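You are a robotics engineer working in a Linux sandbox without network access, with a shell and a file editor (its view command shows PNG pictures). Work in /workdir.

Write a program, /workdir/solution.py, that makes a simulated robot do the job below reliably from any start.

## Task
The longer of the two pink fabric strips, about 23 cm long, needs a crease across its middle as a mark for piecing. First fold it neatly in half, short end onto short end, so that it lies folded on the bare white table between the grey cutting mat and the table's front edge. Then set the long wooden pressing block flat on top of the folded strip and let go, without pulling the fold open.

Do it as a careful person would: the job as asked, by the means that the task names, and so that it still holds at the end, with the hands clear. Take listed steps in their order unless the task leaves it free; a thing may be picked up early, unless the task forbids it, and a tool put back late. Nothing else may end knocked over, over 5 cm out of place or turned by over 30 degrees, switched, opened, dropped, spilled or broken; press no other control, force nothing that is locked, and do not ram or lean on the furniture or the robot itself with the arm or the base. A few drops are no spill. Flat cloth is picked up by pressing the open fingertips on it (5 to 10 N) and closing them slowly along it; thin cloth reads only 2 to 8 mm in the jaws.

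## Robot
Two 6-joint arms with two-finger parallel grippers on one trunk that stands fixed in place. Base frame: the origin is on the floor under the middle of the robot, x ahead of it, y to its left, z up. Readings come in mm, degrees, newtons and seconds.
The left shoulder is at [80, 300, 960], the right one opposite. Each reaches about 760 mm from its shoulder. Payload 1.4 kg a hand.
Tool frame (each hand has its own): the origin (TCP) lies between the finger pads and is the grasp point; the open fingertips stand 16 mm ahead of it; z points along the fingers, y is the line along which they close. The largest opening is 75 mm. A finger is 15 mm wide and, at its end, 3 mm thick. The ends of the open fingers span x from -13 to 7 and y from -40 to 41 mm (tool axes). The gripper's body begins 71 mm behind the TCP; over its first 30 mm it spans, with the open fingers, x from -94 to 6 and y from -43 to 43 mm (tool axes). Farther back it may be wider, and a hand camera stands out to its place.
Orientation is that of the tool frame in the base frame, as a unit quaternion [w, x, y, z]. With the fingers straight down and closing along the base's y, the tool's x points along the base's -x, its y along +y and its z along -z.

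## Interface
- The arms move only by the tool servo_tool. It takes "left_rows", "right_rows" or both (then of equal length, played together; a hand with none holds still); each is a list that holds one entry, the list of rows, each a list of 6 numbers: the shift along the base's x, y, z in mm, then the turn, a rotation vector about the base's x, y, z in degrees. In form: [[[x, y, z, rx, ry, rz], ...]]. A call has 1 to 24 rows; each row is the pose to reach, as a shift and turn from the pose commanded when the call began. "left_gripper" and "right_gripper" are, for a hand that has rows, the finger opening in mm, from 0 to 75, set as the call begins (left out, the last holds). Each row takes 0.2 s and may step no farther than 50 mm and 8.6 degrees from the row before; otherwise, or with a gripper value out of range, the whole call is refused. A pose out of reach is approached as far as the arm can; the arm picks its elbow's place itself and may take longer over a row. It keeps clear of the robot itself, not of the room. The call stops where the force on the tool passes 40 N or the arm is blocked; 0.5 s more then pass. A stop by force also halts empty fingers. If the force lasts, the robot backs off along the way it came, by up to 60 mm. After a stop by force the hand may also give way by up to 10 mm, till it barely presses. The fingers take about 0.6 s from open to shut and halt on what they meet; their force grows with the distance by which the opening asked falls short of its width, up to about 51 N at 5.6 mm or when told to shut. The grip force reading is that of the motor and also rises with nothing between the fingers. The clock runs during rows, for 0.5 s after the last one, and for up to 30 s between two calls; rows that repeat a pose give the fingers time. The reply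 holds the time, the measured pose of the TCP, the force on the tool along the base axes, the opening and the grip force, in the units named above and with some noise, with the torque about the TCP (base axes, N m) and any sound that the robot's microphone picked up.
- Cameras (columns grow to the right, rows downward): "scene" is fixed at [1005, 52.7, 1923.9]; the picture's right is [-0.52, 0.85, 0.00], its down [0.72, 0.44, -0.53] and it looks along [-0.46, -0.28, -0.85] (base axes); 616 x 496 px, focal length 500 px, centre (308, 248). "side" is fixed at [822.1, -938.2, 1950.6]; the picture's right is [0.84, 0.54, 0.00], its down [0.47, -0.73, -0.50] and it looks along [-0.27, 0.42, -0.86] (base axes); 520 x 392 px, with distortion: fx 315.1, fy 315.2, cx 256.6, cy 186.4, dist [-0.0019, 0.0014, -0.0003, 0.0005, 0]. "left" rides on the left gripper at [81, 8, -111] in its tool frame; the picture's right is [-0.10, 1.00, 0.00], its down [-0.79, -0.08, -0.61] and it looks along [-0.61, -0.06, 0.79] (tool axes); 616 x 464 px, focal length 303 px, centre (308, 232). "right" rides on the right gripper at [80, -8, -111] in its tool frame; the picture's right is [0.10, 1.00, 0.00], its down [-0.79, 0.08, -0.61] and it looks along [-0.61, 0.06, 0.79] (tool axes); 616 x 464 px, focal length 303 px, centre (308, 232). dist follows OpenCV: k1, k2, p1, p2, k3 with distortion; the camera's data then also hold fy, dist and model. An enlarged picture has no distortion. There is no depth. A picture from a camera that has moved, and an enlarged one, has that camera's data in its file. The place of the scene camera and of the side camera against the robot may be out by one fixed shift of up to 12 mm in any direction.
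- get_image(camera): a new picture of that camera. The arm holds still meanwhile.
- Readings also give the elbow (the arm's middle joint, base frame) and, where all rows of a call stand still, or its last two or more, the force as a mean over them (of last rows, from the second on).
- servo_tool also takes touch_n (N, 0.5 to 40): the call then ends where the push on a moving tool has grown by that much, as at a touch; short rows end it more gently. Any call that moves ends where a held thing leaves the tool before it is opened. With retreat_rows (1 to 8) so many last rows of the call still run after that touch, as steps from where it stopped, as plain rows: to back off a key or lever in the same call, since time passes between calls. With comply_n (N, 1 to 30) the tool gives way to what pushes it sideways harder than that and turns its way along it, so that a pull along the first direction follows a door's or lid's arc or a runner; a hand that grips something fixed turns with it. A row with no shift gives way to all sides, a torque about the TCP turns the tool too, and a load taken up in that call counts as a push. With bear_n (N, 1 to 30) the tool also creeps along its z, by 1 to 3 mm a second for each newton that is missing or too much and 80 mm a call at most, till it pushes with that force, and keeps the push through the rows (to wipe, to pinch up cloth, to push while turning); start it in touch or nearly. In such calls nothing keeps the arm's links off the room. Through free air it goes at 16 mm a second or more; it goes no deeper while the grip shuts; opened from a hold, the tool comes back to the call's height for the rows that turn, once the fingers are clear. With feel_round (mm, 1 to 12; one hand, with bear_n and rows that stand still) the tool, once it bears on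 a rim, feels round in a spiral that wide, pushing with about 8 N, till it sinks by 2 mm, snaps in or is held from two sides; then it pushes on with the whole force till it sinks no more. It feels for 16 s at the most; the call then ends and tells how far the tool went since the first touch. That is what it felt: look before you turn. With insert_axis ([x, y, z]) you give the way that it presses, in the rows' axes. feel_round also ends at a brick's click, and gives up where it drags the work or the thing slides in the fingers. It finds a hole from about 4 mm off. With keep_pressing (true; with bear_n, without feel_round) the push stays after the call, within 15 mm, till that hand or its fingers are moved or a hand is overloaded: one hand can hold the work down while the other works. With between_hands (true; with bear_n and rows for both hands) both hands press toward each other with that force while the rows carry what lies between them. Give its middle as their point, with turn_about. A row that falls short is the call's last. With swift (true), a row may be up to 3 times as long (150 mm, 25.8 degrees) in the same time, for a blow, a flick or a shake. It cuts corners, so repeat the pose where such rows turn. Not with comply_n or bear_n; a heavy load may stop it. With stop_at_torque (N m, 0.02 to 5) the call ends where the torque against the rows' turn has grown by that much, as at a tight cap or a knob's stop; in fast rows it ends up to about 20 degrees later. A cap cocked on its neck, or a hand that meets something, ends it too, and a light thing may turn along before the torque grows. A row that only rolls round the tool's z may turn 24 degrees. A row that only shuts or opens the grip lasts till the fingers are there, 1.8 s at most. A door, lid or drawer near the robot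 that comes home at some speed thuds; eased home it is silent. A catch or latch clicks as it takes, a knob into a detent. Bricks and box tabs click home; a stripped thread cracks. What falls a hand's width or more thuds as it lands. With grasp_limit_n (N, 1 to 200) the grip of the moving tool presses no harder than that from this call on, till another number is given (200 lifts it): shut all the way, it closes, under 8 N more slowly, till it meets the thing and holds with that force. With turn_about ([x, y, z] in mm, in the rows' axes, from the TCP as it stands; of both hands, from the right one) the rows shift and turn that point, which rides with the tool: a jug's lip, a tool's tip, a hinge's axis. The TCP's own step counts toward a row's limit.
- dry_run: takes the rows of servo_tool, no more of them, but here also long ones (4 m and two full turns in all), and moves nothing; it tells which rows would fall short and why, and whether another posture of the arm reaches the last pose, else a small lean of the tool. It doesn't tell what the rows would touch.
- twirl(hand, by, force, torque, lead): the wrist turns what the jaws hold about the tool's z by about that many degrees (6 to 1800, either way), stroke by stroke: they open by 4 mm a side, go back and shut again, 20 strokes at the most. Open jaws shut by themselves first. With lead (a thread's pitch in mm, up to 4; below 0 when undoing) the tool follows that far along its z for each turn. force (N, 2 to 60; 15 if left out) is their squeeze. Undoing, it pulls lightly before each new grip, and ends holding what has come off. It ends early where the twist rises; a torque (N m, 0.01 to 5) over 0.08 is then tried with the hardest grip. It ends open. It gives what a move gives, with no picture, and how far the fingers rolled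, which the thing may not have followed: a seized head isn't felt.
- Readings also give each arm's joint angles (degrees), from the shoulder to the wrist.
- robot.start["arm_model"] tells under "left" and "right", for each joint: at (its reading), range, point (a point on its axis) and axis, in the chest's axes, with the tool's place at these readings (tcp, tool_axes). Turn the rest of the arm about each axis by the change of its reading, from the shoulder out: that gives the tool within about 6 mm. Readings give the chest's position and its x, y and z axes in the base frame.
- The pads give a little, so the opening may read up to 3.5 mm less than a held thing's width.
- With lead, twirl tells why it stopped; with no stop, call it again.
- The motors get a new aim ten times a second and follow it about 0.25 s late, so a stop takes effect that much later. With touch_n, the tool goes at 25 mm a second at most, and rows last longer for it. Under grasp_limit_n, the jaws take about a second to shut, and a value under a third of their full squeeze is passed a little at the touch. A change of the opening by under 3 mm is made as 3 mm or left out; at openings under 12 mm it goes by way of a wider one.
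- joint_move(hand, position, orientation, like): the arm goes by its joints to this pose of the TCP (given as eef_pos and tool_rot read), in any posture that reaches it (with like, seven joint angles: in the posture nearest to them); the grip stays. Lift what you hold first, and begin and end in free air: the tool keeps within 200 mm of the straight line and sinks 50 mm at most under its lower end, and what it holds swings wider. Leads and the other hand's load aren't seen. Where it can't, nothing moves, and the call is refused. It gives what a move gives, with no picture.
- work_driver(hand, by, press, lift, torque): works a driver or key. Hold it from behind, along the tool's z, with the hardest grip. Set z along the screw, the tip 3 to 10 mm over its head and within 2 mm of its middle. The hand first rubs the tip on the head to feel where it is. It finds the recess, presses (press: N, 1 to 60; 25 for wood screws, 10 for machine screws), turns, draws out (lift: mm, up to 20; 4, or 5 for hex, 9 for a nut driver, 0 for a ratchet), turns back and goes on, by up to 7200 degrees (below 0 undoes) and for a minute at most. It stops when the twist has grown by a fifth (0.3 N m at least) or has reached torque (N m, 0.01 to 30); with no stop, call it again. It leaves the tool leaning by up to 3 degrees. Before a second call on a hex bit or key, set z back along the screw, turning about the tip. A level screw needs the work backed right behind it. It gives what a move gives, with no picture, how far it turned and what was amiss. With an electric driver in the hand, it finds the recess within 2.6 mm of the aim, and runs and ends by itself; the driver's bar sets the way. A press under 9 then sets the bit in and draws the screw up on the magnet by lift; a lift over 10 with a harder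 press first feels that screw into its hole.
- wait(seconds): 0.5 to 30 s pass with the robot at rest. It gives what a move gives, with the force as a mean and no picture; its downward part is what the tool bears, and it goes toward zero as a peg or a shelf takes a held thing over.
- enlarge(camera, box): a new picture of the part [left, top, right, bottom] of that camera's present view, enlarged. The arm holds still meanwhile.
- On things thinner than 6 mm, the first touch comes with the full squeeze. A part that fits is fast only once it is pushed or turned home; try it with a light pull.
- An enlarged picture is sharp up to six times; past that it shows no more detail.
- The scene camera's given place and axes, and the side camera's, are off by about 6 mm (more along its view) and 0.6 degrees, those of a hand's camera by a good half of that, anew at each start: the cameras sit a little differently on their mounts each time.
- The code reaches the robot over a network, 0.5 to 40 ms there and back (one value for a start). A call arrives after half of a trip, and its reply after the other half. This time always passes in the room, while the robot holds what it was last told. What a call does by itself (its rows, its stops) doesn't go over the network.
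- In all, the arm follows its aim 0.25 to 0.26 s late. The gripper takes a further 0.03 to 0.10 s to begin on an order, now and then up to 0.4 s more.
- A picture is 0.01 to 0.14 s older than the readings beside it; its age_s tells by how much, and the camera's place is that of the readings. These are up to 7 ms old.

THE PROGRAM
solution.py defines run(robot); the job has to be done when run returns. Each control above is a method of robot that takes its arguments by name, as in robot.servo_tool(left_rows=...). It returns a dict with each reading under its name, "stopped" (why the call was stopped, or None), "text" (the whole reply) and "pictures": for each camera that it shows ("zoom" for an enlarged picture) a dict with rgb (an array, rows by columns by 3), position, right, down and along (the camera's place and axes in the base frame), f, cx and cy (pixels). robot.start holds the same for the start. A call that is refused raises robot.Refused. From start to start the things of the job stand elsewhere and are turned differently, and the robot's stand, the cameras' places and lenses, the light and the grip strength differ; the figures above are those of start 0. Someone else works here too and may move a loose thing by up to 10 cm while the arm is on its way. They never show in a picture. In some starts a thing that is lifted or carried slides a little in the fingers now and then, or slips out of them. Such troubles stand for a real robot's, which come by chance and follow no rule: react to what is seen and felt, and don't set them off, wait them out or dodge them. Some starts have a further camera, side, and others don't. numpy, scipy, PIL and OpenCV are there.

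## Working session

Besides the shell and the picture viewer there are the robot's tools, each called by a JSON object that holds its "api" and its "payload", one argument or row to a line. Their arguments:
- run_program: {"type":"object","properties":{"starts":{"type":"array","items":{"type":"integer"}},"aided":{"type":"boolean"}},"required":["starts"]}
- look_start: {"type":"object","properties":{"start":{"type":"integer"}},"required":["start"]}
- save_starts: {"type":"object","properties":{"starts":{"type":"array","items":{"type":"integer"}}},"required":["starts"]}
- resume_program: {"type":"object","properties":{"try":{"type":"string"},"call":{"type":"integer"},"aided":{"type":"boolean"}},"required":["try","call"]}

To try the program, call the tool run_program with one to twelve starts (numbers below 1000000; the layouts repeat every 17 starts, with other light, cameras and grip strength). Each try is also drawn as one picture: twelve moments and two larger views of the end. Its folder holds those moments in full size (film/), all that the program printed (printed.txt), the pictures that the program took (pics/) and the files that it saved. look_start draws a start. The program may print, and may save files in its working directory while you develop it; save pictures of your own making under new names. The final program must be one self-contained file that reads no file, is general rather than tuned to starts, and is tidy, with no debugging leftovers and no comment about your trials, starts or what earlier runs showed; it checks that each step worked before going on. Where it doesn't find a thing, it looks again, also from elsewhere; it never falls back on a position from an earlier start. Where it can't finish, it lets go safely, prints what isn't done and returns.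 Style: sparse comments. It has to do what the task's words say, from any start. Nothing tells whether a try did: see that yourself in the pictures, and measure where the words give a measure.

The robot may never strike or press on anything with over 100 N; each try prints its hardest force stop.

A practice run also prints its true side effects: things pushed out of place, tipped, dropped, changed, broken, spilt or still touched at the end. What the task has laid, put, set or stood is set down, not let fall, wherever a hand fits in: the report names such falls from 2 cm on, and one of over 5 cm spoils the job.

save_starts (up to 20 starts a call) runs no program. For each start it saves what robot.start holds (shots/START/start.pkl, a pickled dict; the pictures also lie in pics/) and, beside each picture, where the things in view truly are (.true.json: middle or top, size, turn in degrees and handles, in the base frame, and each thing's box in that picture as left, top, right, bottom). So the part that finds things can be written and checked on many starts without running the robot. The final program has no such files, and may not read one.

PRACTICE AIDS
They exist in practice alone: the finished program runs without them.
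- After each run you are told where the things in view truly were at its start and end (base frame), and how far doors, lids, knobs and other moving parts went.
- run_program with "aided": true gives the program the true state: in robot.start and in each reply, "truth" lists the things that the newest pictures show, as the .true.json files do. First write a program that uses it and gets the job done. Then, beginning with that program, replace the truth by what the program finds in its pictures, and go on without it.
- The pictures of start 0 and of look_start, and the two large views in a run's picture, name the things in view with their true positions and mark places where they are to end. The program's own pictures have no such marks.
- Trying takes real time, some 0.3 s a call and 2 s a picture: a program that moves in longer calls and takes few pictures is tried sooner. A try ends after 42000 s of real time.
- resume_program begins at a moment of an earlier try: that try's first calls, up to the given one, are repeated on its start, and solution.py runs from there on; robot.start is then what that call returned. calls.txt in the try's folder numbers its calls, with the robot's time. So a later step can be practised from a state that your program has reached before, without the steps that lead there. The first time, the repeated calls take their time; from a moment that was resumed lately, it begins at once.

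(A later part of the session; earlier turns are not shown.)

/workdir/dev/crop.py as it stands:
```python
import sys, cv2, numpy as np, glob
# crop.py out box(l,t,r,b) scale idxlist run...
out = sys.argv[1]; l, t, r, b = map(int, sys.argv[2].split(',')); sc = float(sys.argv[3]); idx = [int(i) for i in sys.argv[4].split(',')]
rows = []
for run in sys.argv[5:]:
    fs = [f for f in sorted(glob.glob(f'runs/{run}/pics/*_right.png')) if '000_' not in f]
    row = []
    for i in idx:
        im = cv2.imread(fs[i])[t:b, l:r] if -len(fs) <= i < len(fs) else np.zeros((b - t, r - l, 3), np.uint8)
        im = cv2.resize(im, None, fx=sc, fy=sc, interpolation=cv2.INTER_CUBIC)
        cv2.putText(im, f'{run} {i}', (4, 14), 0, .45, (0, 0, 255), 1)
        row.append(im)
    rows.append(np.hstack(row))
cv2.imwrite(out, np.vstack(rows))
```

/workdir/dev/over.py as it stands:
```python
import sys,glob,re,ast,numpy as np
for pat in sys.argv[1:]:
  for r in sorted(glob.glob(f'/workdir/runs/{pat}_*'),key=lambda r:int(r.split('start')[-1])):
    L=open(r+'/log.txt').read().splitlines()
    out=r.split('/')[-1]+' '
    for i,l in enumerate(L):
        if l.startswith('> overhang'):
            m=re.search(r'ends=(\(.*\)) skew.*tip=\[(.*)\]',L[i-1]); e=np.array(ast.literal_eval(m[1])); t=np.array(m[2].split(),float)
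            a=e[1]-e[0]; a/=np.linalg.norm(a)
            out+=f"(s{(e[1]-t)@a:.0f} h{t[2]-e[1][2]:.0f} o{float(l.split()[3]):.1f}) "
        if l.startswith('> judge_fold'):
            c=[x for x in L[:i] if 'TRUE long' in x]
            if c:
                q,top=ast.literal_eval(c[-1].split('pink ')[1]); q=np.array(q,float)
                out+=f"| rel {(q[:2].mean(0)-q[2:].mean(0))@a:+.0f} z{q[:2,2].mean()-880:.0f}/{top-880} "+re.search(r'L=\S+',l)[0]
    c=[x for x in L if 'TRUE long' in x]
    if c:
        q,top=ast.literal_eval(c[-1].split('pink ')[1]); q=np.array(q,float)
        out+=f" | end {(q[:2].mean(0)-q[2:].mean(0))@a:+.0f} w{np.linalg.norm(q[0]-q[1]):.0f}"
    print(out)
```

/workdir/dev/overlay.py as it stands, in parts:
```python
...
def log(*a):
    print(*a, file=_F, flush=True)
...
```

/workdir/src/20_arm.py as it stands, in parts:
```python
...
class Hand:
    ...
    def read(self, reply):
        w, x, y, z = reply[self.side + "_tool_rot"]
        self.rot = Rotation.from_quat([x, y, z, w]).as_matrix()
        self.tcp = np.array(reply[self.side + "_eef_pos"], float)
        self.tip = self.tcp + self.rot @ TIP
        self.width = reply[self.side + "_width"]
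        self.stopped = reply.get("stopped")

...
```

{"api": "run_program", "payload": {
  "starts": [223,224,230,231,232,233,234,235,236,237],
  "aided": true
}}

```text
start 223: the program ran to its end; ended at 64 s after 64 calls; force stops 0; side effects: none; picture: runs/018_start223/film.png
truly, at the start (base frame, mm): long pink fabric strip middle [470.0, -318.0, 880.0], its own corners [[458.0, -436.0, 880.0], [520.0, -425.0, 880.0], [482.0, -204.0, 880.0], [420.0, -207.0, 880.0]], 100% lying open; cutting table front strip top [425.0, -500.0, 880.0], turned -90.0 degrees; wooden pressing clapper middle [396.0, -117.0, 900.0], turned -15.0 degrees
truly, at the end (base frame, mm): long pink fabric strip middle [459.0, -261.0, 880.0], its own corners [[419.0, -213.0, 881.0], [482.0, -204.0, 881.0], [482.0, -205.0, 880.0], [420.0, -207.0, 880.0]], 53% lying open; cutting table front strip top [425.0, -500.0, 880.0], turned -90.0 degrees; wooden pressing clapper middle [456.0, -263.0, 901.0], turned -82.0 degrees

start 224: the program ran to its end; ended at 177 s after 156 calls; force stops 0; side effects: none; picture: runs/018_start224/film.png
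truly, at the start (base frame, mm): long pink fabric strip middle [470.0, -318.0, 880.0], its own corners [[458.0, -436.0, 880.0], [520.0, -425.0, 880.0], [482.0, -204.0, 880.0], [420.0, -207.0, 880.0]], 100% lying open; cutting table front strip top [425.0, -500.0, 880.0], turned -90.0 degrees; wooden pressing clapper middle [422.0, -86.0, 900.0], turned -86.0 degrees
truly, at the end (base frame, mm): long pink fabric strip middle [460.0, -275.0, 880.0], its own corners [[425.0, -219.0, 881.0], [488.0, -214.0, 881.0], [486.0, -225.0, 880.0], [424.0, -223.0, 880.0]], 57% lying open; cutting table front strip top [425.0, -500.0, 880.0], turned -90.0 degrees; wooden pressing clapper middle [458.0, -281.0, 901.0], turned -85.0 degrees
! carry_block: Setback('the block slid in the fingers')
! carry_block: Setback('the right arm was stopped in row 5 (right hand): the held thing left the tool; the commanded pose is now t

start 230: the program ran to its end; ended at 66 s after 66 calls; force stops 0; side effects: none; picture: runs/018_start230/film.png
truly, at the start (base frame, mm): long pink fabric strip middle [470.0, -318.0, 880.0], its own corners [[458.0, -436.0, 880.0], [520.0, -425.0, 880.0], [482.0, -204.0, 880.0], [420.0, -207.0, 880.0]], 100% lying open; cutting table front strip top [425.0, -500.0, 880.0], turned -90.0 degrees; wooden pressing clapper middle [438.0, 1.0, 900.0], turned -72.0 degrees
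truly, at the end (base frame, mm): long pink fabric strip middle [440.0, -263.0, 880.0], its own corners [[395.0, -216.0, 881.0], [455.0, -199.0, 881.0], [456.0, -209.0, 880.0], [394.0, -218.0, 880.0]], 55% lying open; cutting table front strip top [425.0, -500.0, 880.0], turned -90.0 degrees; wooden pressing clapper middle [445.0, -278.0, 901.0], turned -77.0 degrees

start 231: the program ran to its end; ended at 68 s after 65 calls; force stops 0; side effects: none; picture: runs/018_start231/film.png
truly, at the start (base frame, mm): long pink fabric strip middle [470.0, -318.0, 880.0], its own corners [[458.0, -436.0, 880.0], [520.0, -425.0, 880.0], [482.0, -204.0, 880.0], [420.0, -207.0, 880.0]], 100% lying open; cutting table front strip top [425.0, -500.0, 880.0], turned -90.0 degrees; wooden pressing clapper middle [473.0, -34.0, 900.0], turned 83.0 degrees
truly, at the end (base frame, mm): long pink fabric strip middle [442.0, -268.0, 880.0], its own corners [[398.0, -224.0, 881.0], [459.0, -209.0, 881.0], [459.0, -210.0, 880.0], [397.0, -218.0, 880.0]], 53% lying open; cutting table front strip top [425.0, -500.0, 880.0], turned -90.0 degrees; wooden pressing clapper middle [445.0, -275.0, 901.0], turned 105.0 degrees

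start 232: the program ran to its end; ended at 70 s after 67 calls; force stops 0; side effects: none; picture: runs/018_start232/film.png
truly, at the start (base frame, mm): long pink fabric strip middle [470.0, -318.0, 880.0], its own corners [[458.0, -436.0, 880.0], [520.0, -425.0, 880.0], [482.0, -204.0, 880.0], [420.0, -207.0, 880.0]], 100% lying open; cutting table front strip top [425.0, -500.0, 880.0], turned -90.0 degrees; wooden pressing clapper middle [372.0, -133.0, 900.0], turned 99.0 degrees
truly, at the end (base frame, mm): long pink fabric strip middle [466.0, -303.0, 880.0], its own corners [[419.0, -257.0, 881.0], [479.0, -238.0, 881.0], [481.0, -249.0, 880.0], [420.0, -260.0, 880.0]], 55% lying open; cutting table front strip top [425.0, -500.0, 880.0], turned -90.0 degrees; wooden pressing clapper middle [474.0, -311.0, 901.0], turned 107.0 degrees

start 233: the program ran to its end; ended at 101 s after 92 calls; force stops 0; side effects: none; picture: runs/018_start233/film.png
truly, at the start (base frame, mm): long pink fabric strip middle [470.0, -268.0, 880.0], its own corners [[458.0, -386.0, 880.0], [520.0, -375.0, 880.0], [482.0, -154.0, 880.0], [420.0, -157.0, 880.0]], 100% lying open; cutting table front strip top [425.0, -450.0, 880.0], turned -90.0 degrees; wooden pressing clapper middle [400.0, -48.0, 900.0], turned -165.0 degrees
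truly, at the end (base frame, mm): long pink fabric strip middle [445.0, -221.0, 880.0], its own corners [[392.0, -184.0, 880.0], [451.0, -159.0, 881.0], [461.0, -164.0, 880.0], [400.0, -175.0, 880.0]], 55% lying open; cutting table front strip top [425.0, -450.0, 880.0], turned -90.0 degrees; wooden pressing clapper middle [443.0, -216.0, 901.0], turned 106.0 degrees
! check_held: Setback("the strip's end was not held")

start 234: the program ran to its end; ended at 76 s after 76 calls; force stops 0; side effects: none; picture: runs/018_start234/film.png
truly, at the start (base frame, mm): long pink fabric strip middle [470.0, -318.0, 880.0], its own corners [[458.0, -436.0, 880.0], [520.0, -425.0, 880.0], [482.0, -204.0, 880.0], [420.0, -207.0, 880.0]], 100% lying open; cutting table front strip top [425.0, -500.0, 880.0], turned -90.0 degrees; wooden pressing clapper middle [388.0, -99.0, 900.0], turned 107.0 degrees
truly, at the end (base frame, mm): long pink fabric strip middle [462.0, -290.0, 880.0], its own corners [[419.0, -241.0, 881.0], [481.0, -226.0, 881.0], [480.0, -237.0, 880.0], [418.0, -245.0, 880.0]], 57% lying open; cutting table front strip top [425.0, -500.0, 880.0], turned -90.0 degrees; wooden pressing clapper middle [460.0, -294.0, 901.0], turned -76.0 degrees

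start 235: the program ran to its end; ended at 109 s after 105 calls; force stops 0; side effects: none; picture: runs/018_start235/film.png
truly, at the start (base frame, mm): long pink fabric strip middle [470.0, -318.0, 880.0], its own corners [[458.0, -436.0, 880.0], [520.0, -425.0, 880.0], [482.0, -204.0, 880.0], [420.0, -207.0, 880.0]], 100% lying open; cutting table front strip top [425.0, -500.0, 880.0], turned -90.0 degrees; wooden pressing clapper middle [417.0, -139.0, 900.0], turned -112.0 degrees
truly, at the end (base frame, mm): long pink fabric strip middle [470.0, -349.0, 880.0], its own corners [[415.0, -328.0, 881.0], [470.0, -310.0, 881.0], [461.0, -287.0, 880.0], [407.0, -318.0, 880.0]], 55% lying open; cutting table front strip top [425.0, -500.0, 880.0], turned -90.0 degrees; wooden pressing clapper middle [463.0, -350.0, 901.0], turned 128.0 degrees
! check_held: Setback("the strip's end was not held")
! carry_block: Setback('the right arm was stopped in row 6 (right hand): the held thing left the tool; the commanded pose is now t

start 236: the program ran to its end; ended at 66 s after 65 calls; force stops 0; side effects: none; picture: runs/018_start236/film.png
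truly, at the start (base frame, mm): long pink fabric strip middle [470.0, -318.0, 880.0], its own corners [[458.0, -436.0, 880.0], [520.0, -425.0, 880.0], [482.0, -204.0, 880.0], [420.0, -207.0, 880.0]], 100% lying open; cutting table front strip top [425.0, -500.0, 880.0], turned -90.0 degrees; wooden pressing clapper middle [450.0, -65.0, 900.0], turned -23.0 degrees
truly, at the end (base frame, mm): long pink fabric strip middle [460.0, -262.0, 880.0], its own corners [[422.0, -212.0, 881.0], [485.0, -204.0, 881.0], [486.0, -210.0, 880.0], [424.0, -207.0, 880.0]], 52% lying open; cutting table front strip top [425.0, -500.0, 880.0], turned -90.0 degrees; wooden pressing clapper middle [463.0, -263.0, 901.0], turned -83.0 degrees

start 237: the program ran to its end; ended at 64 s after 63 calls; force stops 0; side effects: none; picture: runs/018_start237/film.png
truly, at the start (base frame, mm): long pink fabric strip middle [470.0, -318.0, 880.0], its own corners [[458.0, -436.0, 880.0], [520.0, -425.0, 880.0], [482.0, -204.0, 880.0], [420.0, -207.0, 880.0]], 100% lying open; cutting table front strip top [425.0, -500.0, 880.0], turned -90.0 degrees; wooden pressing clapper middle [438.0, -96.0, 900.0], turned 175.0 degrees
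truly, at the end (base frame, mm): long pink fabric strip middle [436.0, -268.0, 880.0], its own corners [[390.0, -223.0, 881.0], [450.0, -205.0, 881.0], [453.0, -213.0, 880.0], [391.0, -221.0, 880.0]], 54% lying open; cutting table front strip top [425.0, -500.0, 880.0], turned -90.0 degrees; wooden pressing clapper middle [435.0, -266.0, 901.0], turned 108.0 degrees
```

```bash
cd /workdir && python3 dev/summ.py 018; python3 dev/over.py 018
```

```text
018_start223 L2  corners 6,1 w 64/62 01-23 along -2 side +1 top 881 | blk z901 tilt 0 along +2 side -3 | J:T L=-0.2 W=-0.3 pinch1 take1 REACH2
018_start224 L3  corners 4,11 w 63/62 01-23 along +7 side -2 top 881 | blk z901 tilt 0 along -3 side -3 | J:T L=-3.4 W=-0.6 T L=-3.8 W=-1.8 T L=-3.7 W=-2.2 pinch1 take4 LEFT REACH6
018_start230 L9  corners 2,10 w 62/63 01-23 along +6 side -1 top 881 | blk z901 tilt 0 along -13 side +4 | J:T L=-1.9 W=-0.9 pinch1 take1 REACH3
018_start231 L10 corners 6,1 w 63/63 01-23 along -3 side +0 top 881 | blk z901 tilt 0 along -5 side +1 | J:T L=0.0 W=-1.1 pinch1 take1 REACH2
018_start232 L11 corners 3,11 w 63/62 01-23 along +7 side -1 top 884 | blk z901 tilt 0 along -7 side +6 | J:T L=-2.6 W=-0.7 pinch1 take1 REACH3
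018_start233 L12 corners 12,11 w 64/62 01-23 along +1 side +9 top 881 | blk z901 tilt 0 along +9 side +4 | J:F L=51.7 W=-0.1 T L=-1.8 W=2.3 pinch1 take1
018_start234 L13 corners 4,11 w 64/63 01-23 along +7 side -3 top 881 | blk z901 tilt 0 along -0 side -4 | J:T L=-4.2 W=-1.1 pinch1 take1 REACH2
018_start235 L14 corners 13,25 w 58/62 01-23 along -18 side +3 top 881 | blk z901 tilt 0 along +11 side -5 | J:T L=1.8 W=1.6 T L=1.2 W=-0.9 pinch2 take2
018_start236 L15 corners 5,6 w 64/62 01-23 along +1 side +1 top 881 | blk z901 tilt 0 along +2 side +2 | J:T L=-1.2 W=-0.2 pinch1 take1
018_start237 L16 corners 2,9 w 63/63 01-23 along +3 side +1 top 881 | blk z901 tilt 0 along +5 side -2 | J:T L=-1.3 W=-0.4 pinch1 take1
018_start223 (s25 h13 o-2.8) (s23 h12 o-1.0) | rel -6 z10/13 L=-0.2 | end -2 w64
018_start224 (s25 h11 o-2.9) (s23 h9 o-3.5) (s21 h9 o-3.4) (s16 h11 o4.0) | rel -2 z10/12 L=-3.4| rel -2 z10/12 L=-3.8| rel -2 z10/12 L=-3.7 | end +7 w63
018_start230 (s25 h12 o-5.2) (s22 h11 o-4.1) (s17 h11 o0.4) | rel -4 z10/13 L=-1.9 | end +6 w62
018_start231 (s26 h11 o-4.6) (s21 h11 o-0.8) | rel -6 z10/13 L=0.0 | end -3 w63
018_start232 (s27 h12 o-9.3) (s16 h11 o-0.9) | rel -2 z10/13 L=-2.6 | end +7 w63
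018_start233 | rel -112 z4/16 L=51.7(s28 h10 o-13.3) (s15 h10 o-2.1) (s13 h10 o-0.4) | rel -3 z4/15 L=-1.8 | end +1 w64
018_start234 (s25 h12 o-7.2) (s19 h11 o-2.4) (s16 h10 o2.0) | rel -1 z10/13 L=-4.2 | end +7 w64
018_start235 (s28 h11 o-4.1) (s26 h10 o-5.0) (s21 h11 o-1.1) | rel -18 z10/13 L=1.8| rel -18 z10/13 L=1.2 | end -18 w58
018_start236 (s27 h13 o-5.7) (s22 h10 o-4.1) (s18 h10 o-0.1) | rel -4 z10/13 L=-1.2 | end +1 w64
018_start237 (s27 h12 o-7.2) (s20 h9 o-4.5) (s17 h9 o-1.2) | rel -4 z10/13 L=-1.3 | end +3 w63
```

```bash
cd /workdir && sed -n '/> pinch/,/> carry_over/p' runs/018_start233/log.txt | cut -c1-175 | head -70; echo; grep -B8 -m1 "> pinch" runs/018_start233/log.txt | cut -c1-170
```

```text
> pinch -> 2.79 ends=([490.3, -382.7, 880.5], [450.3, -156.2, 880.5]) skew=[-0.5  0.1  3.4] tip=[ 492.2 -372.1  881.9]
> make_room -> None 
  #18 t=16.9 r n=6 d=[-2.7 14.8 48.8 -1.2  3.2 -0.1] g=None b=None tcp=[477.7, -360.3, 927.7] F=[-5.2, -0.3, -1.9] w=5.3/0.1  
    TRUE long pink ([[454, -379, 915], [509, -366, 913], [461, -162, 880], [399, -169, 880]], 916)
  #19 t=19.8 r n=12 d=[-8.  90.8 56.4  0.  -1.8 -0.1] g=None b=None tcp=[468.3, -268.6, 972.2] F=[1.3, 0.2, -1.7] w=5.3/0.2  
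    TRUE long pink ([[433, -276, 884], [494, -269, 883], [461, -162, 880], [399, -169, 880]], 896)
  #20 get_image right
! check_held: Setback("the strip's end was not held")
  #21 t=21.6 r n=5 d=[0. 0. 0. 0. 0. 0.] g=25.3 b=None tcp=[468.4, -268.5, 972.7] F=[2.07, -0.43, -1.07] w=25.3/0.1  
  #22 t=22.3 r n=1 d=[0.  0.  3.6 0.  0.  0. ] g=None b=None tcp=[469.0, -268.3, 978.4] F=[4.2, -0.1, -0.3] w=25.3/0.1  
> let_go -> None 
  #23 t=23.7 r n=2 d=[-23.6  -4.3  31.2   0.1  -3.2   0.2] g=75.0 b=None tcp=[447.2, -271.3, 1014.1] F=[4.0, 0.8, 1.2] w=75.0/0.0  
  #24 get_image right
> study_cloth -> (pic, mask) 
> judge_fold -> False mid=[ 451.7 -243.6  880.5] yaw=104.0 L=51.7 W=-0.1
  #25 t=24.9 r n=3 d=[ 13.4  -5.1 -79.9  -0.1   2.6   0.4] g=30.0 b=None tcp=[459.0, -275.1, 941.5] F=[1.1, -0.1, 2.7] w=30.2/0.2  
  #26 t=25.9 r n=2 d=[  1.6  -1.3 -28.3   0.2   0.9   0.2] g=None b=None tcp=[461.5, -276.4, 913.7] F=[4.2, 0.6, 1.5] w=30.2/0.1  
  #27 t=27.2 r n=4 d=[ -0.9  -0.  -13.5   0.3  -0.2  -0.2] g=None b=None tcp=[461.3, -278.5, 899.2] F=[1.0, 0.4, 1.2] w=30.2/0.1  
    TRUE long pink ([[434, -280, 889], [495, -273, 889], [461, -162, 880], [399, -169, 880]], 892)
  #28 t=27.9 r n=1 d=[-0.7  2.1  1.  -0.2 -0.1  0. ] g=None b=None tcp=[460.9, -277.5, 898.6] F=[2.0, 0.3, 2.0] w=30.2/0.1  
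    TRUE long pink ([[433, -279, 889], [495, -274, 890], [461, -162, 880], [399, -169, 880]], 891)
  #29 t=28.9 r n=1 d=[-0.3  1.1  1.6 -0.2 -0.1 -0.1] g=None b=None tcp=[460.8, -277.2, 898.6] F=[-4.3, -0.4, 0.5] w=30.2/0.1  
    TRUE long pink ([[433, -279, 889], [494, -274, 890], [461, -162, 880], [399, -169, 880]], 891)
  #30 t=29.6 r n=1 d=[-0.2  0.8  1.6 -0.  -0.2 -0.1] g=None b=None tcp=[461.0, -276.3, 898.8] F=[3.3, -1.6, 0.7] w=30.4/0.0  
    TRUE long pink ([[433, -279, 889], [495, -274, 890], [461, -162, 880], [399, -169, 880]], 891)
  #31 t=35.9 r n=5 d=[0. 0. 0. 0. 0. 0.] g=0.0 b=None tcp=[460.8, -276.1, 898.8] F=[3.01, -0.64, 1.11] w=1.7/5.6  
    TRUE long pink ([[434, -274, 890], [493, -267, 890], [461, -154, 880], [399, -161, 880]], 891)
  #32 t=38.5 r n=10 d=[ 6.2  6.1 85.3  0.2 -0.1 -0.5] g=None b=None tcp=[464.6, -270.2, 986.4] F=[-8.0, -1.3, -3.5] w=1.7/6.0  
    TRUE long pink ([[437, -271, 978], [499, -267, 978], [458, -153, 880], [397, -162, 880]], 978)
  #33 get_image right
> fit_far_end -> True ends=([492.5, -377.0, 880.5], [429.4, -155.9, 880.5]) skew=[-0.5  0.1  3.4] tip=[ 468.  -269.7  970.8]
> check_held -> None 
  #34 t=41.9 r n=14 d=[  23.2 -102.9  -60.3   -0.2    0.2    6.1] g=None b=None tcp=[486.1, -369.4, 925.8] F=[2.6, -0.4, 0.9] w=1.7/5.9  
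    TRUE long pink ([[462, -378, 918], [520, -361, 916], [461, -162, 880], [400, -172, 880]], 918)
> reopen -> 0.00 
> make_room -> None 
  #35 t=43.0 r n=3 d=[-3.7 15.6 20.3  0.1 -0.8  0.3] g=None b=None tcp=[484.5, -356.5, 935.1] F=[0.2, 0.1, -2.7] w=1.7/5.6  
    TRUE long pink ([[460, -368, 927], [518, -348, 925], [462, -162, 880], [400, -172, 880]], 927)
  #36 t=45.9 r n=12 d=[-26.8  89.2  49.    0.1  -0.8  -0.4] g=None b=None tcp=[459.0, -268.0, 986.2] F=[1.9, -0.9, -1.4] w=1.7/6.1  
    TRUE long pink ([[433, -275, 978], [492, -260, 977], [460, -162, 880], [399, -173, 880]], 978)
  #37 get_image right
> fit_far_end -> True ends=([502.2, -384.4, 880.5], [431.3, -165.6, 880.5]) skew=[-0.5  0.1  3.4] tip=[ 462.4 -267.   970.6]
> check_held -> None 
  #38 t=48.1 r n=8 d=[-14.   49.1 -48.1  -0.4   0.3   2.2] g=None b=None tcp=[444.3, -217.2, 943.6] F=[6.8, 1.2, 2.3] w=1.7/6.2  
    TRUE long pink ([[418, -225, 935], [477, -209, 935], [460, -162, 880], [399, -173, 880]], 935)
  #39 get_image right
> fit_far_end -> True ends=([502.5, -383.4, 880.5], [431.3, -164.7, 880.5]) skew=[-0.5  0.1  3.4] tip=[ 447.6 -216.3  928. ]
  #40 t=50.7 r n=10 d=[ -7.8  25.8 -36.5   0.2   0.4  -0.1] g=None b=None tcp=[437.3, -192.3, 913.2] F=[0.1, 0.2, 1.8] w=1.7/5.9  
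    TRUE long pink ([[411, -199, 905], [470, -183, 905], [460, -162, 880], [399, -173, 880]], 905)
  #41 t=51.6 r n=2 d=[-0.8  0.9 -6.1 -0.2  1.   0.2] g=None b=None tcp=[436.6, -191.5, 906.2] F=[-4.3, -2.4, 0.1] w=1.7/5.1  
    TRUE long pink ([[411, -198, 898], [469, -182, 898], [460, -162, 880], [399, -173, 880]], 898)
  #42 get_image right
> fit_far_end -> True ends=([501.5, -383.3, 880.5], [430.0, -164.7, 880.5]) skew=[-0.5  0.1  3.4] tip=[ 439.9 -190.6  890.6]
> overhang -> -13.35 
  #43 t=52.8 r n=3 d=[-5.4 12.2  0.9  0.2  0.2  0.1] g=None b=None tcp=[432.8, -178.9, 906.5] F=[-1.4, -1.3, 1.3] w=1.7/6.1  
    TRUE long pink ([[407, -185, 898], [465, -169, 898], [460, -162, 880], [399, -173, 880]], 898)
  #44 get_image right
> fit_far_end -> True ends=([501.8, -383.0, 880.5], [430.0, -164.5, 880.5]) skew=[-0.5  0.1  3.4] tip=[ 436.  -177.9  890.9]
> overhang -> -2.08 
  #45 t=53.6 r n=1 d=[-2.1  1.5  0.6 -0.1  0.1  0. ] g=None b=None tcp=[431.8, -176.9, 906.6] F=[1.5, 0.5, 0.6] w=1.7/6.6  
    TRUE long pink ([[406, -184, 898], [464, -167, 898], [460, -162, 880], [399, -173, 880]], 898)
  #46 get_image right
> fit_far_end -> True ends=([502.1, -382.7, 880.5], [430.2, -164.2, 880.5]) skew=[-0.5  0.1  3.4] tip=[ 435.  -175.9  891. ]
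> overhang -> -0.37 
  #47 t=55.4 r n=5 d=[0. 0. 0. 0. 0. 0.] g=22.0 b=None tcp=[429.9, -177.6, 906.3] F=[-1.52, -1.14, 0.03] w=21.7/0.0  
    TRUE long pink ([[403, -178, 883], [463, -162, 885], [460, -162, 880], [399, -173, 880]], 895)
  #48 t=57.6 r n=8 d=[ 0. -0. 60.  0.  0.  0.] g=None b=None tcp=[427.0, -177.3, 955.7] F=[-4.9, -2.1, -2.7] w=21.7/0.1  
> carry_over -> None 

  #13 t=9.1 r n=1 d=[ 2.3 -0.2  2.1 -0.4 -0.6 -0.2] g=None b=None tcp=[487.6, -373.8, 903.8] F=[-0.3, -0.4, 0.2] w=26.2/0.1  
  #14 t=10.8 r n=6 d=[0. 0. 0. 0. 0. 0.] g=None b=7.0 tcp=[487.6, -374.0, 897.8] F=[6.49, -1.09, 4.51] w=26.2/0.2  
    TRUE long pink ([[458, -386, 880], [521, -375, 880], [482, -154, 880], [419, -157, 880]], 880)
  #15 t=12.5 r n=6 d=[0. 0. 0. 0. 0. 0.] g=None b=7.0 tcp=[487.4, -374.1, 897.5] F=[6.03, -1.11, 8.02] w=26.2/0.4  
  #16 get_image right
> fit_strip -> True ends=([490.3, -382.7, 880.5], [450.3, -156.2, 880.5]) skew=[-0.5  0.1  3.4] tip=[ 491.5 -373.3  882. ]
  #17 t=15.1 r n=8 d=[0. 0. 0. 0. 0. 0.] g=5.5 b=7.0 tcp=[488.0, -372.9, 897.3] F=[3.61, -0.44, 8.97] w=5.4/0.3  
    TRUE long pink ([[474, -394, 880], [518, -378, 880], [459, -167, 880], [398, -177, 880]], 889)
> pinch -> 2.79 ends=([490.3, -382.7, 880.5], [450.3, -156.2, 880.5]) skew=[-0.5  0.1  3.4] tip=[ 492.2 -372.1  881.9]
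```

```bash
cd /workdir && grep -B8 -m1 "> pinch" runs/018_start235/log.txt | cut -c1-170; sed -n '/> pinch/,/> judge_fold/p' runs/018_start235/log.txt | cut -c1-165 | head -84
```

```text
> fit_strip -> True ends=([490.7, -433.9, 881.1], [453.7, -206.9, 881.1]) skew=[0.7 2.3 3.6] tip=[ 492.4 -423.5  897.4]
  #12 t=8.2 r n=1 d=[-1.2 -1.2 -5.3  0.3  0.  -0.1] g=None b=None tcp=[487.3, -423.5, 907.5] F=[1.4, 0.7, 1.2] w=26.2/0.0  
  #13 t=10.0 r n=6 d=[0. 0. 0. 0. 0. 0.] g=None b=7.0 tcp=[485.4, -423.9, 899.5] F=[5.92, -1.36, 4.6] w=26.2/0.0  
  #14 t=11.7 r n=6 d=[0. 0. 0. 0. 0. 0.] g=None b=7.0 tcp=[485.2, -423.8, 899.2] F=[6.23, -1.82, 7.99] w=26.2/0.2  
  #15 get_image right
> fit_strip -> True ends=([489.5, -434.1, 882.2], [452.5, -207.1, 882.2]) skew=[1.  1.6 3.6] tip=[ 489.3 -423.6  883.7]
  #16 t=14.3 r n=8 d=[0. 0. 0. 0. 0. 0.] g=5.5 b=7.0 tcp=[485.1, -422.7, 899.0] F=[4.57, -0.81, 9.53] w=5.5/0.9  
    TRUE long pink ([[464, -437, 880], [517, -427, 881], [481, -212, 880], [420, -207, 880]], 889)
> pinch -> 1.52 ends=([489.5, -434.1, 882.2], [452.5, -207.1, 882.2]) skew=[1.  1.6 3.6] tip=[ 489.4 -422.4  883.6]
> pinch -> 1.52 ends=([489.5, -434.1, 882.2], [452.5, -207.1, 882.2]) skew=[1.  1.6 3.6] tip=[ 489.4 -422.4  883.6]
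  #17 t=15.7 r n=4 d=[-0.  -0.  28.6  0.   0.   0. ] g=None b=None tcp=[479.7, -421.7, 911.5] F=[-9.2, 3.1, -2.3] w=5.5/0.1  
    TRUE long pink ([[456, -435, 893], [512, -426, 894], [481, -210, 880], [420, -207, 880]], 900)
  #18 t=17.6 r n=7 d=[ 36.1 -34.6   0.    0.    0.    0. ] g=None b=None tcp=[516.2, -455.1, 910.2] F=[-8.7, 3.7, -1.8] w=5.5/0.0  
    TRUE long pink ([[495, -470, 890], [550, -455, 889], [476, -246, 880], [415, -260, 880]], 897)
> make_room -> None 
  #19 t=19.1 r n=5 d=[ 3.2 11.3 37.6 -1.4  1.   0. ] g=None b=None tcp=[519.0, -447.8, 948.2] F=[-8.4, 1.8, -2.5] w=5.3/0.0  
    TRUE long pink ([[489, -478, 882], [548, -465, 883], [479, -253, 880], [418, -266, 880]], 887)
  #20 t=22.1 r n=12 d=[-14.2  92.8  37.6  -0.2  -0.2  -0.2] g=None b=None tcp=[506.8, -354.9, 976.0] F=[12.2, -2.0, 3.3] w=5.3/0.0  
  #21 get_image right
! check_held: Setback("the strip's end was not held")
  #22 t=23.8 r n=5 d=[0. 0. 0. 0. 0. 0.] g=25.3 b=None tcp=[506.6, -354.6, 975.7] F=[5.85, -1.1, 1.54] w=25.2/0.0  
  #23 t=24.6 r n=1 d=[0.  0.  2.2 0.  0.  0. ] g=None b=None tcp=[504.4, -354.5, 976.0] F=[-0.6, -0.3, -2.7] w=25.2/0.0  
> let_go -> None 
  #24 t=25.5 r n=2 d=[-21.1   0.5  34.5  -0.1  -3.7   0.2] g=75.0 b=None tcp=[483.9, -353.8, 1015.0] F=[7.4, -0.1, 3.8] w=74.9/0.1  
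  #25 get_image right
> fit_strip -> True ends=([533.4, -471.5, 872.0], [460.9, -253.2, 872.0]) skew=[0.8 1.4 2.7] tip=[ 488.2 -353.8  999.6]
> study_cloth -> (pic, mask) 
  #26 t=26.9 r n=4 d=[ 29.3 -61.7 -62.4  -0.2   2.7   9.9] g=26.0 b=None tcp=[511.4, -414.0, 958.4] F=[-9.1, 2.6, -2.9] w=26.2/0.1  
  #27 get_image right
> fit_strip -> True ends=([529.8, -470.2, 873.4], [457.3, -251.9, 873.4]) skew=[0.8 1.6 2.7] tip=[ 515.2 -413.5  942.9]
  #28 t=28.6 r n=5 d=[ 14.1 -48.1 -51.4   2.1   1.4   0.4] g=None b=None tcp=[526.5, -462.2, 909.1] F=[-13.0, 5.5, -3.1] w=26.2/0.0  
  #29 get_image right
> fit_strip -> True ends=([527.9, -468.9, 876.2], [455.4, -250.6, 876.2]) skew=[1.3 2.4 3.5] tip=[ 530.  -461.2  893.5]
  #30 t=29.4 r n=1 d=[-3.1  1.6 -6.3 -0.2 -0.3 -1. ] g=None b=None tcp=[526.4, -461.2, 901.0] F=[11.5, -2.8, 3.6] w=25.9/0.0  
    TRUE long pink ([[488, -478, 882], [548, -465, 883], [479, -253, 880], [418, -266, 880]], 887)
  #31 t=30.1 r n=1 d=[-3.   0.6  1.8 -0.1 -0.  -0.6] g=None b=None tcp=[523.5, -460.8, 900.9] F=[12.8, -4.6, 4.6] w=25.9/0.2  
    TRUE long pink ([[485, -477, 882], [545, -464, 883], [479, -253, 880], [418, -266, 880]], 886)
  #32 t=31.8 r n=6 d=[0. 0. 0. 0. 0. 0.] g=None b=7.0 tcp=[522.7, -460.4, 900.0] F=[10.75, -3.81, 5.48] w=25.9/0.0  
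    TRUE long pink ([[485, -477, 882], [545, -464, 884], [479, -253, 880], [418, -266, 880]], 886)
  #33 t=33.6 r n=6 d=[0. 0. 0. 0. 0. 0.] g=None b=7.0 tcp=[522.5, -460.3, 899.7] F=[8.48, -3.06, 8.04] w=25.9/0.0  
  #34 get_image right
> fit_strip -> True ends=([519.9, -470.3, 882.6], [447.5, -252.0, 882.6]) skew=[2.8 1.3 5.3] tip=[ 526.7 -459.5  884.3]
  #35 t=36.4 r n=8 d=[0. 0. 0. 0. 0. 0.] g=4.0 b=7.0 tcp=[521.2, -459.4, 899.5] F=[5.75, -2.12, 9.4] w=3.6/0.2  
    TRUE long pink ([[506, -488, 892], [542, -453, 880], [460, -269, 880], [400, -287, 880]], 897)
> pinch -> 9.77 ends=([519.9, -470.3, 882.6], [447.5, -252.0, 882.6]) skew=[2.8 1.3 5.3] tip=[ 525.5 -458.6  884.1]
  #36 t=37.7 r n=4 d=[ 0.  -0.  28.7  0.   0.   0. ] g=None b=None tcp=[514.4, -456.6, 906.9] F=[-6.4, 2.0, -2.1] w=3.4/0.1  
    TRUE long pink ([[489, -484, 884], [535, -450, 887], [456, -262, 880], [396, -279, 880]], 896)
  #37 t=38.9 r n=3 d=[  6.3 -19.   -0.    0.    0.    0. ] g=None b=None tcp=[521.1, -474.2, 908.2] F=[-12.9, 6.2, -2.8] w=3.4/0.0  
    TRUE long pink ([[491, -497, 883], [541, -465, 888], [462, -271, 880], [402, -288, 880]], 897)
> make_room -> None 
  #38 t=40.4 r n=5 d=[ 3.2 11.9 40.1 -3.5  1.2 -1.5] g=None b=None tcp=[560.6, -478.9, 957.9] F=[-9.3, 2.0, -4.1] w=3.4/0.0  
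    TRUE long pink ([[522, -506, 904], [566, -469, 916], [469, -292, 880], [412, -317, 880]], 924)
  #39 t=43.7 r n=14 d=[-64.7 102.   28.4   3.2   9.3  -0.1] g=None b=None tcp=[468.7, -366.7, 966.3] F=[11.7, -1.9, 3.0] w=3.4/0.1  
    TRUE long pink ([[437, -394, 936], [489, -364, 950], [469, -292, 880], [412, -317, 880]], 958)
  #40 get_image right
    TRUE long pink ([[437, -394, 937], [489, -364, 950], [469, -292, 880], [412, -317, 880]], 958)
> fit_far_end -> True ends=([566.6, -495.5, 882.6], [439.9, -303.6, 882.6]) skew=[2.8 1.3 5.3] tip=[ 469.6 -366.   950.3]
> check_held -> None 
  #41 t=45.4 r n=5 d=[  6.5  21.8 -26.   -1.9  -8.8  15.2] g=None b=None tcp=[465.3, -342.8, 942.3] F=[8.3, -2.0, 1.4] w=3.4/0.0  
    TRUE long pink ([[439, -374, 905], [484, -337, 926], [469, -292, 880], [412, -317, 880]], 933)
  #42 get_image right
    TRUE long pink ([[439, -374, 906], [484, -337, 926], [469, -292, 880], [412, -317, 880]], 933)
> fit_far_end -> True ends=([570.6, -494.0, 882.6], [442.1, -303.2, 882.6]) skew=[2.8 1.3 5.3] tip=[ 467.9 -342.1  926.5]
  #43 t=47.6 r n=8 d=[ -3.2  21.8 -33.    0.2  -2.3   1. ] g=None b=None tcp=[461.0, -322.5, 909.7] F=[5.4, 0.2, 1.3] w=3.4/0.0  
    TRUE long pink ([[429, -344, 896], [481, -317, 893], [467, -292, 880], [411, -318, 880]], 900)
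  #44 get_image right
> fit_far_end -> True ends=([569.9, -494.3, 882.6], [440.2, -304.4, 882.6]) skew=[2.8 1.3 5.3] tip=[ 464.2 -321.7  894. ]
> overhang -> -4.10 
  #45 t=48.4 r n=1 d=[-2.5  3.2 -0.4 -0.  -0.  -0.1] g=None b=None tcp=[459.4, -318.2, 908.7] F=[5.7, -1.2, 0.4] w=3.4/0.0  
    TRUE long pink ([[429, -342, 897], [479, -312, 891], [463, -289, 880], [409, -319, 880]], 898)
  #46 get_image right
    TRUE long pink ([[428, -342, 897], [479, -312, 891], [463, -289, 880], [409, -319, 880]], 898)
> fit_far_end -> True ends=([569.6, -491.9, 882.6], [437.9, -303.3, 882.6]) skew=[2.8 1.3 5.3] tip=[ 462.5 -317.3  893. ]
> overhang -> -4.95 
  #47 t=49.5 r n=2 d=[-4.8  2.7  0.6 -0.1 -0.2  0.5] g=None b=None tcp=[454.3, -315.5, 909.2] F=[2.6, -0.1, -0.4] w=3.4/0.0  
    TRUE long pink ([[423, -339, 896], [474, -309, 893], [461, -289, 880], [407, -320, 880]], 899)
  #48 get_image right
> fit_far_end -> True ends=([569.7, -491.3, 882.6], [436.1, -304.1, 882.6]) skew=[2.8 1.3 5.3] tip=[ 457.5 -314.7  893.5]
> overhang -> -1.07 
  #49 t=51.3 r n=5 d=[0. 0. 0. 0. 0. 0.] g=22.0 b=None tcp=[454.3, -315.0, 909.2] F=[5.49, -0.79, 0.59] w=22.3/0.1  
    TRUE long pink ([[419, -334, 891], [473, -302, 889], [461, -289, 880], [408, -320, 880]], 893)
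  #50 t=53.4 r n=8 d=[ 0. -0. 60.  0.  0.  0.] g=None b=None tcp=[454.0, -314.6, 967.5] F=[-0.8, -0.5, -2.8] w=22.3/0.1  
> carry_over -> None 
> tend_strip -> None 
> step -> False 
  #51 t=54.9 r n=2 d=[  0.2 -45.9   3.2   0.8  -1.2   0.9] g=75.0 b=None tcp=[452.7, -359.7, 971.0] F=[1.2, -0.1, -0.7] w=74.9/0.0  
  #52 get_image right
> study_cloth -> (pic, mask) 
> judge_fold -> True mid=[ 472.4 -347.7  882.8] yaw=129.5 L=1.8 W=1.6
```

```bash
cd /workdir && python3 - <<'E'
import pickle
s,R=pickle.load(open('runs/018_start235/replies.pkl','rb'))
for i in (36,37,38,39):
    r=R[i-1]; print(i,r['time'],r['right_eef_pos'],r['right_joint angles'],r['right_elbow'],r['right_tool_rot']); 
print(R[37]['text'][:900])
print(s['arm_model']['right']['range'])
E
python3 dev/crop.py tmp/a.png 130,40,490,340 1.1 4,5,6,8,9,10 018_start235; python3 dev/crop.py tmp/b.png 130,40,490,340 1.1 11,12,14,15,16,17 018_start235;  python3 dev/crop.py tmp/c.png 130,40,490,340 1.1 4,5,6,7,8,13 018_start233; python3 -c "
import cv2,numpy as np
cv2.imwrite('tmp/a.png',np.vstack([cv2.imread(f'tmp/{x}.png') for x in 'abc']))"
```

```text
36 37.7 [514.4, -456.6, 906.9] [-18.9, 48.8, 0.0, 51.0, 69.1, 82.4, -32.5] [267.0, -371.0, 1134.0] [0.116, -0.125, 0.985, 0.017]
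37 38.9 [521.1, -474.2, 908.2] [-20.4, 53.6, 0.0, 41.9, 73.4, 82.3, -34.1] [277.9, -380.9, 1117.1] [0.116, -0.125, 0.985, 0.016]
38 40.4 [560.6, -478.9, 957.9] [-18.3, 59.5, 0.0, 20.3, 78.7, 86.4, -31.5] [295.0, -377.9, 1094.1] [0.183, -0.118, 0.975, -0.051]
39 43.7 [468.7, -366.7, 966.3] [-8.3, 41.9, 0.0, 49.9, 85.3, 86.9, -21.2] [253.7, -328.1, 1155.8] [0.031, -0.112, 0.993, 0.02]
time: 40.4
left_eef_pos: [305.4, 297.8, 1033.1]
left_tool_rot: [0.001, 0.004, 1.0, -0.004]
left_wrist_force: [-0.3, -0.7, -0.1]
left_moment: [-0.04, 0.01, 0.02]
left_width: 74.9
left_finger_force: 0.1
left_joint angles: [0.3, 4.8, 0.0, 87.4, 87.7, 89.5, -0.2]
left_elbow: [101.9, 300.1, 1223.0]
right_eef_pos: [560.6, -478.9, 957.9]
right_tool_rot: [0.183, -0.118, 0.975, -0.051]
right_wrist_force: [-9.3, 2.0, -4.1]
right_moment: [-0.37, -1.18, 0.01]
right_width: 3.4
right_finger_force: 0.0
right_joint angles: [-18.3, 59.5, 0.0, 20.3, 78.7, 86.4, -31.5]
right_elbow: [295.0, -377.9, 1094.1]
right joints allow a turn about the tool's z of: [0.0, -80.0]
chest position: [0.2, 0.0, 960.0]
chest axes: [[1.0, 0.0, 0.0], [0.0, 1.0, 0.0], [0.0, 0.0, 1.0]]
[[-148.0, 173.0], [-88.0, 118.0], [0.0, 0.0], [2.0, 175.0], [-88.0, 88.0], [2.0, 178.0], [-118.0, 118.0]]
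```

View /workdir/tmp/a.png

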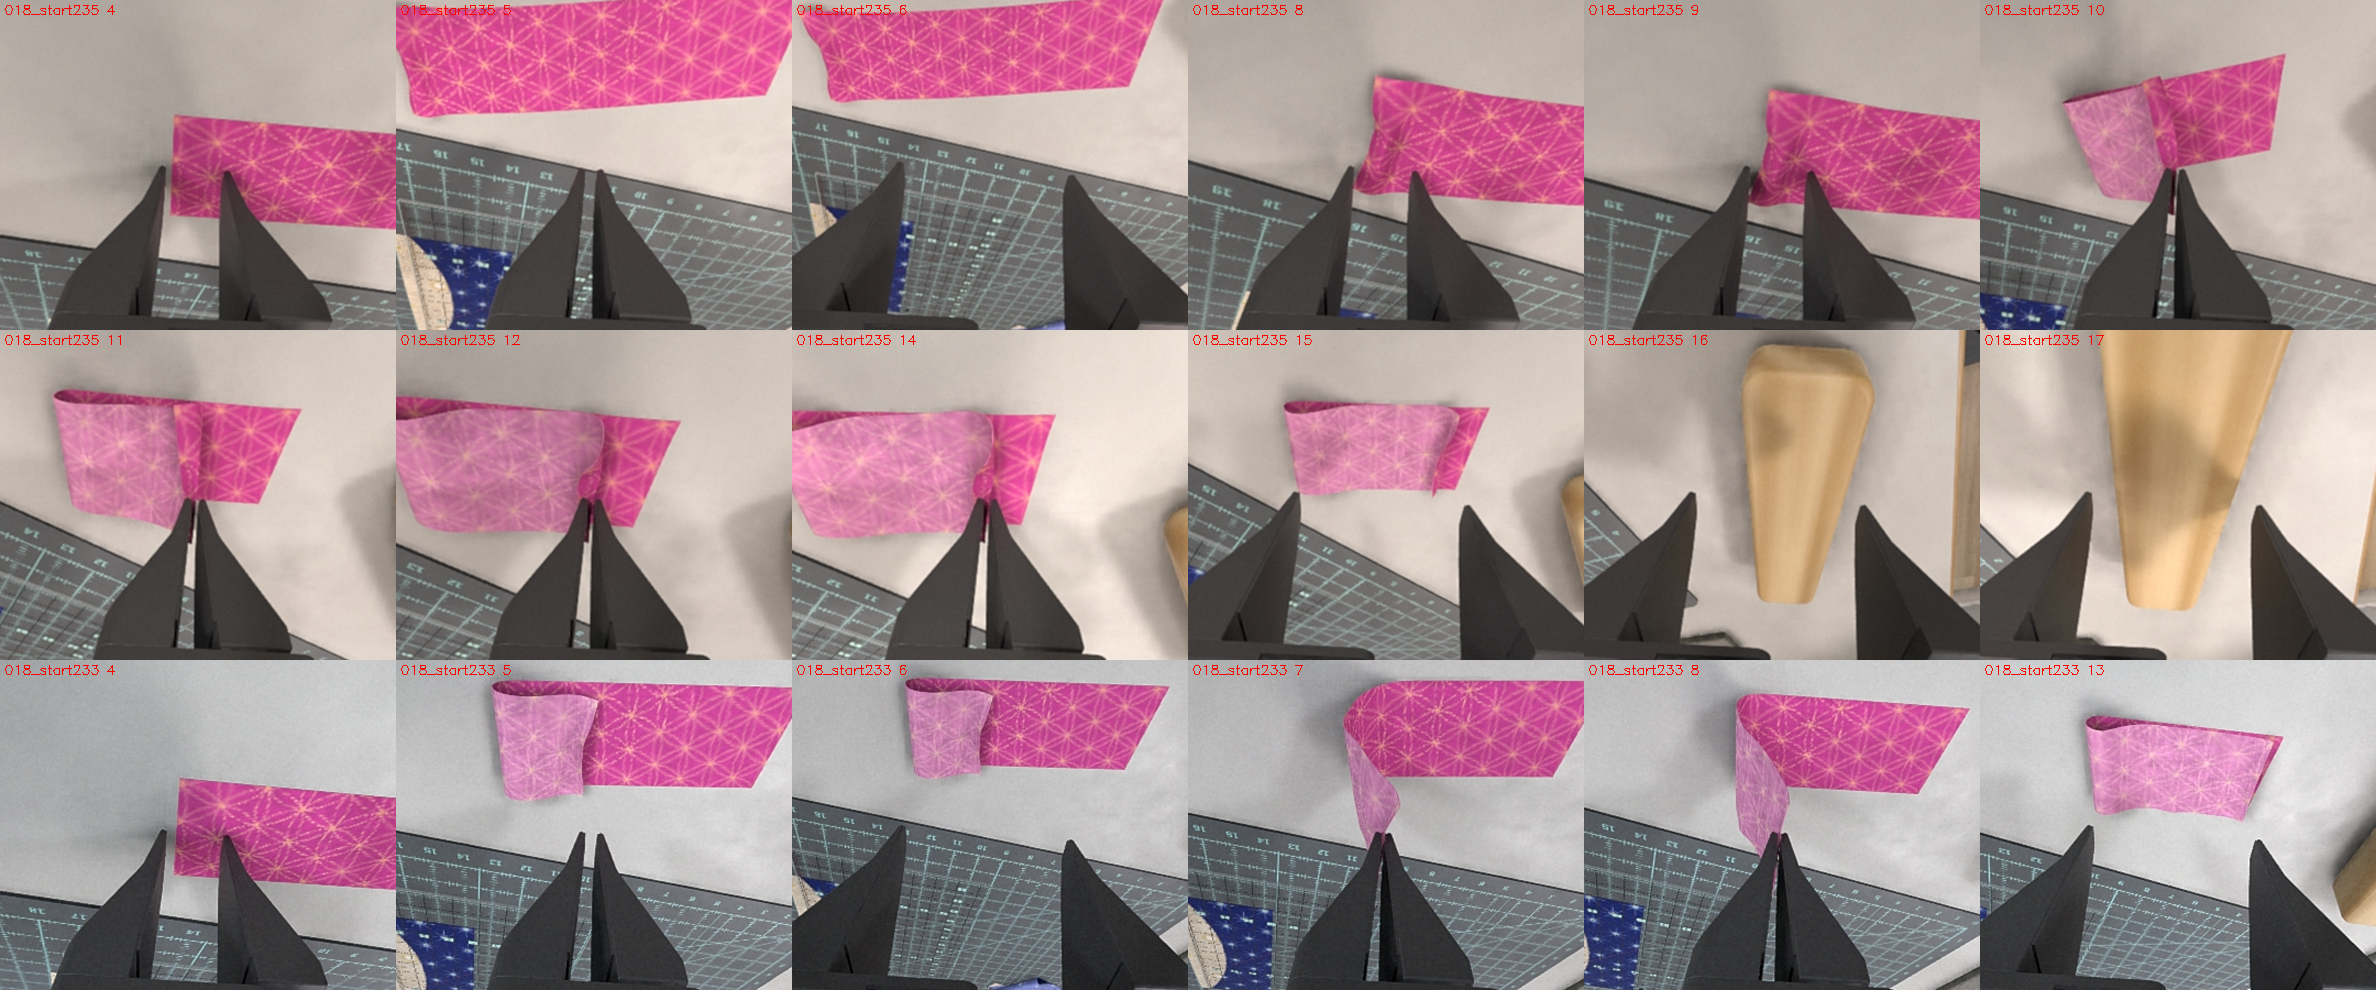

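```bash
cd /workdir && cat > tmp/t13.py <<'E'
import pickle,glob,re,numpy as np
rows=[]
for r in sorted(glob.glob('runs/01[378]_*')):
    s,R=pickle.load(open(r+'/replies.pkl','rb'))
    L=open(r+'/log.txt').read().splitlines()
    prev={'r':np.array(s['right_eef_pos']),'l':np.array(s['left_eef_pos'])}
    for l in L:
        m=re.match(r'  #(\d+) t=\S+ (\w) n=(\d+) d=\[(.*?)\] g=\S+ b=(\S+) tcp=\[(.*?)\]',l)
        if not m: continue
        side={'r':'right','l':'left'}[m[2]]; rep=R[int(m[1])-1]
        d=np.array(m[4].split(),float); t=np.array(m[6].split(','),float)
        if m[5]=='None' and 'stopped' not in l:
            rows.append((r[5:],int(m[1]),rep[side+'_joint angles'],np.linalg.norm(t-prev[m[2]]-d[:3]),'REACH' in l,np.linalg.norm(rep[side+'_moment']),rep['text'],d))
        prev[m[2]]=t
e=np.array([x[2][3] for x in rows]); err=np.array([x[3] for x in rows])
for a,b in ((0,30),(30,36),(36,42),(42,50),(50,60),(60,80),(80,180)):
    k=(e>=a)&(e<b); print(a,b,k.sum(),np.percentile(err[k],[50,90,100]).round(1) if k.any() else '')
for x in rows:
    if x[3]>24 or x[5]>0.8: print(x[0],x[1],x[2],round(x[3]),x[4],round(x[5],2),x[7][:3])
print([l for x in rows if x[4] for l in x[6].splitlines() if 'reach' in l][:3])
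E
python3 tmp/t13.py
```

```text
0 30 7 [ 8.7 23.6 41.1]
30 36 6 [ 5.5 16.3 19.5]
36 42 20 [ 3.1 11.  14.1]
42 50 51 [ 3.7 15.7 64.7]
50 60 135 [ 3.1 10.8 23.4]
60 80 428 [ 4.   9.4 46.5]
80 180 279 [ 2.5  7.4 89. ]
013_start205 17 [-13.3, 37.8, 0.0, 66.9, 67.7, 85.9, -26.8] 26 False 0.11 [-2.9 15.5 48.9]
013_start213 34 [26.0, 42.5, 0.0, 45.7, 87.2, 79.7, -52.8] 65 True 0.05 [ 15.8 218.    2.3]
013_start213 62 [-6.8, 36.5, 0.0, 66.5, 88.0, 54.5, -102.1] 28 True 0.04 [  2.5 -31.5  45.2]
013_start213 65 [-25.7, 7.4, 0.0, 87.7, 87.6, 84.4, -46.3] 63 True 0.07 [-222.5 -148.3   74.9]
017_start223 31 [-21.6, 0.4, 0.0, 96.2, 87.5, 87.5, -19.4] 82 True 0.1 [-101.1 -369.5   56.7]
018_start223 62 [-22.7, 7.7, 0.0, 87.0, 87.4, 91.9, -3.4] 79 True 0.16 [-214.9 -242.4   65.9]
018_start224 43 [-25.4, 2.5, 0.0, 92.9, 87.4, 87.3, -37.8] 52 True 0.07 [-192.7 -321.6   53.7]
018_start224 79 [-26.9, 2.3, 0.0, 92.7, 87.6, 87.9, -37.4] 44 True 0.07 [-25.2 -43.4  12.8]
018_start224 100 [-23.7, 1.1, 0.0, 92.8, 87.5, 88.4, -34.3] 56 True 0.06 [-199.1 -401.4   69.6]
018_start224 154 [-30.1, 5.7, 0.0, 88.9, 87.4, 87.5, -42.1] 35 True 0.06 [-224.1 -130.7   54.4]
018_start230 32 [26.9, 42.0, 0.0, 46.4, 87.5, 78.6, -60.2] 56 True 0.09 [ 35.8 222.8   3. ]
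018_start230 61 [-4.1, 34.6, 0.0, 69.6, 88.0, 63.9, -108.8] 37 True 0.04 [  8.2 -30.5  65.1]
018_start230 64 [-21.3, 9.1, 0.0, 85.9, 87.2, 83.3, -55.8] 89 True 0.07 [-215.  -134.    69.6]
018_start231 63 [-26.9, 7.4, 0.0, 87.8, 87.8, 85.4, -49.1] 55 True 0.08 [-216.8 -149.    57.5]
018_start232 63 [-1.0, 35.3, 0.0, 62.2, 87.8, 79.8, -103.6] 47 True 0.08 [ 13.4 -44.9  15.7]
018_start232 65 [-23.2, 9.5, 0.0, 86.4, 87.5, 86.2, -45.9] 74 True 0.04 [-234.3 -140.9   76.2]
018_start234 36 [23.8, 31.9, 0.0, 63.6, 87.9, 77.6, -81.8] 39 True 0.07 [54.5 -4.8 -4.6]
018_start234 74 [-24.1, 7.6, 0.0, 86.8, 87.5, 91.1, -3.8] 74 True 0.08 [-213.1 -223.7   60.5]
018_start235 38 [-18.3, 59.5, 0.0, 20.3, 78.7, 86.4, -31.5] 41 False 1.24 [ 3.2 11.9 40.1]
018_start235 39 [-8.3, 41.9, 0.0, 49.9, 85.3, 86.9, -21.2] 35 False 0.17 [-64.7 102.   28.4]
['right hand out of reach, approached as far as the arm can: row 14 (row 14: joint 4 at its end (1 is at the shoulder); short by 13.0 mm and 6.0 degrees)', 'right hand out of reach, approached as far as the arm can: row 5 (row 5: joint 4 at its end (1 is at the shoulder); short by 10.0 mm and 0.0 degrees)', 'right hand out of reach, approached as far as the arm can: row 4 (row 4: joint 4 at its end (1 is at the shoulder); short by 13.0 mm and 6.0 degrees)']
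```

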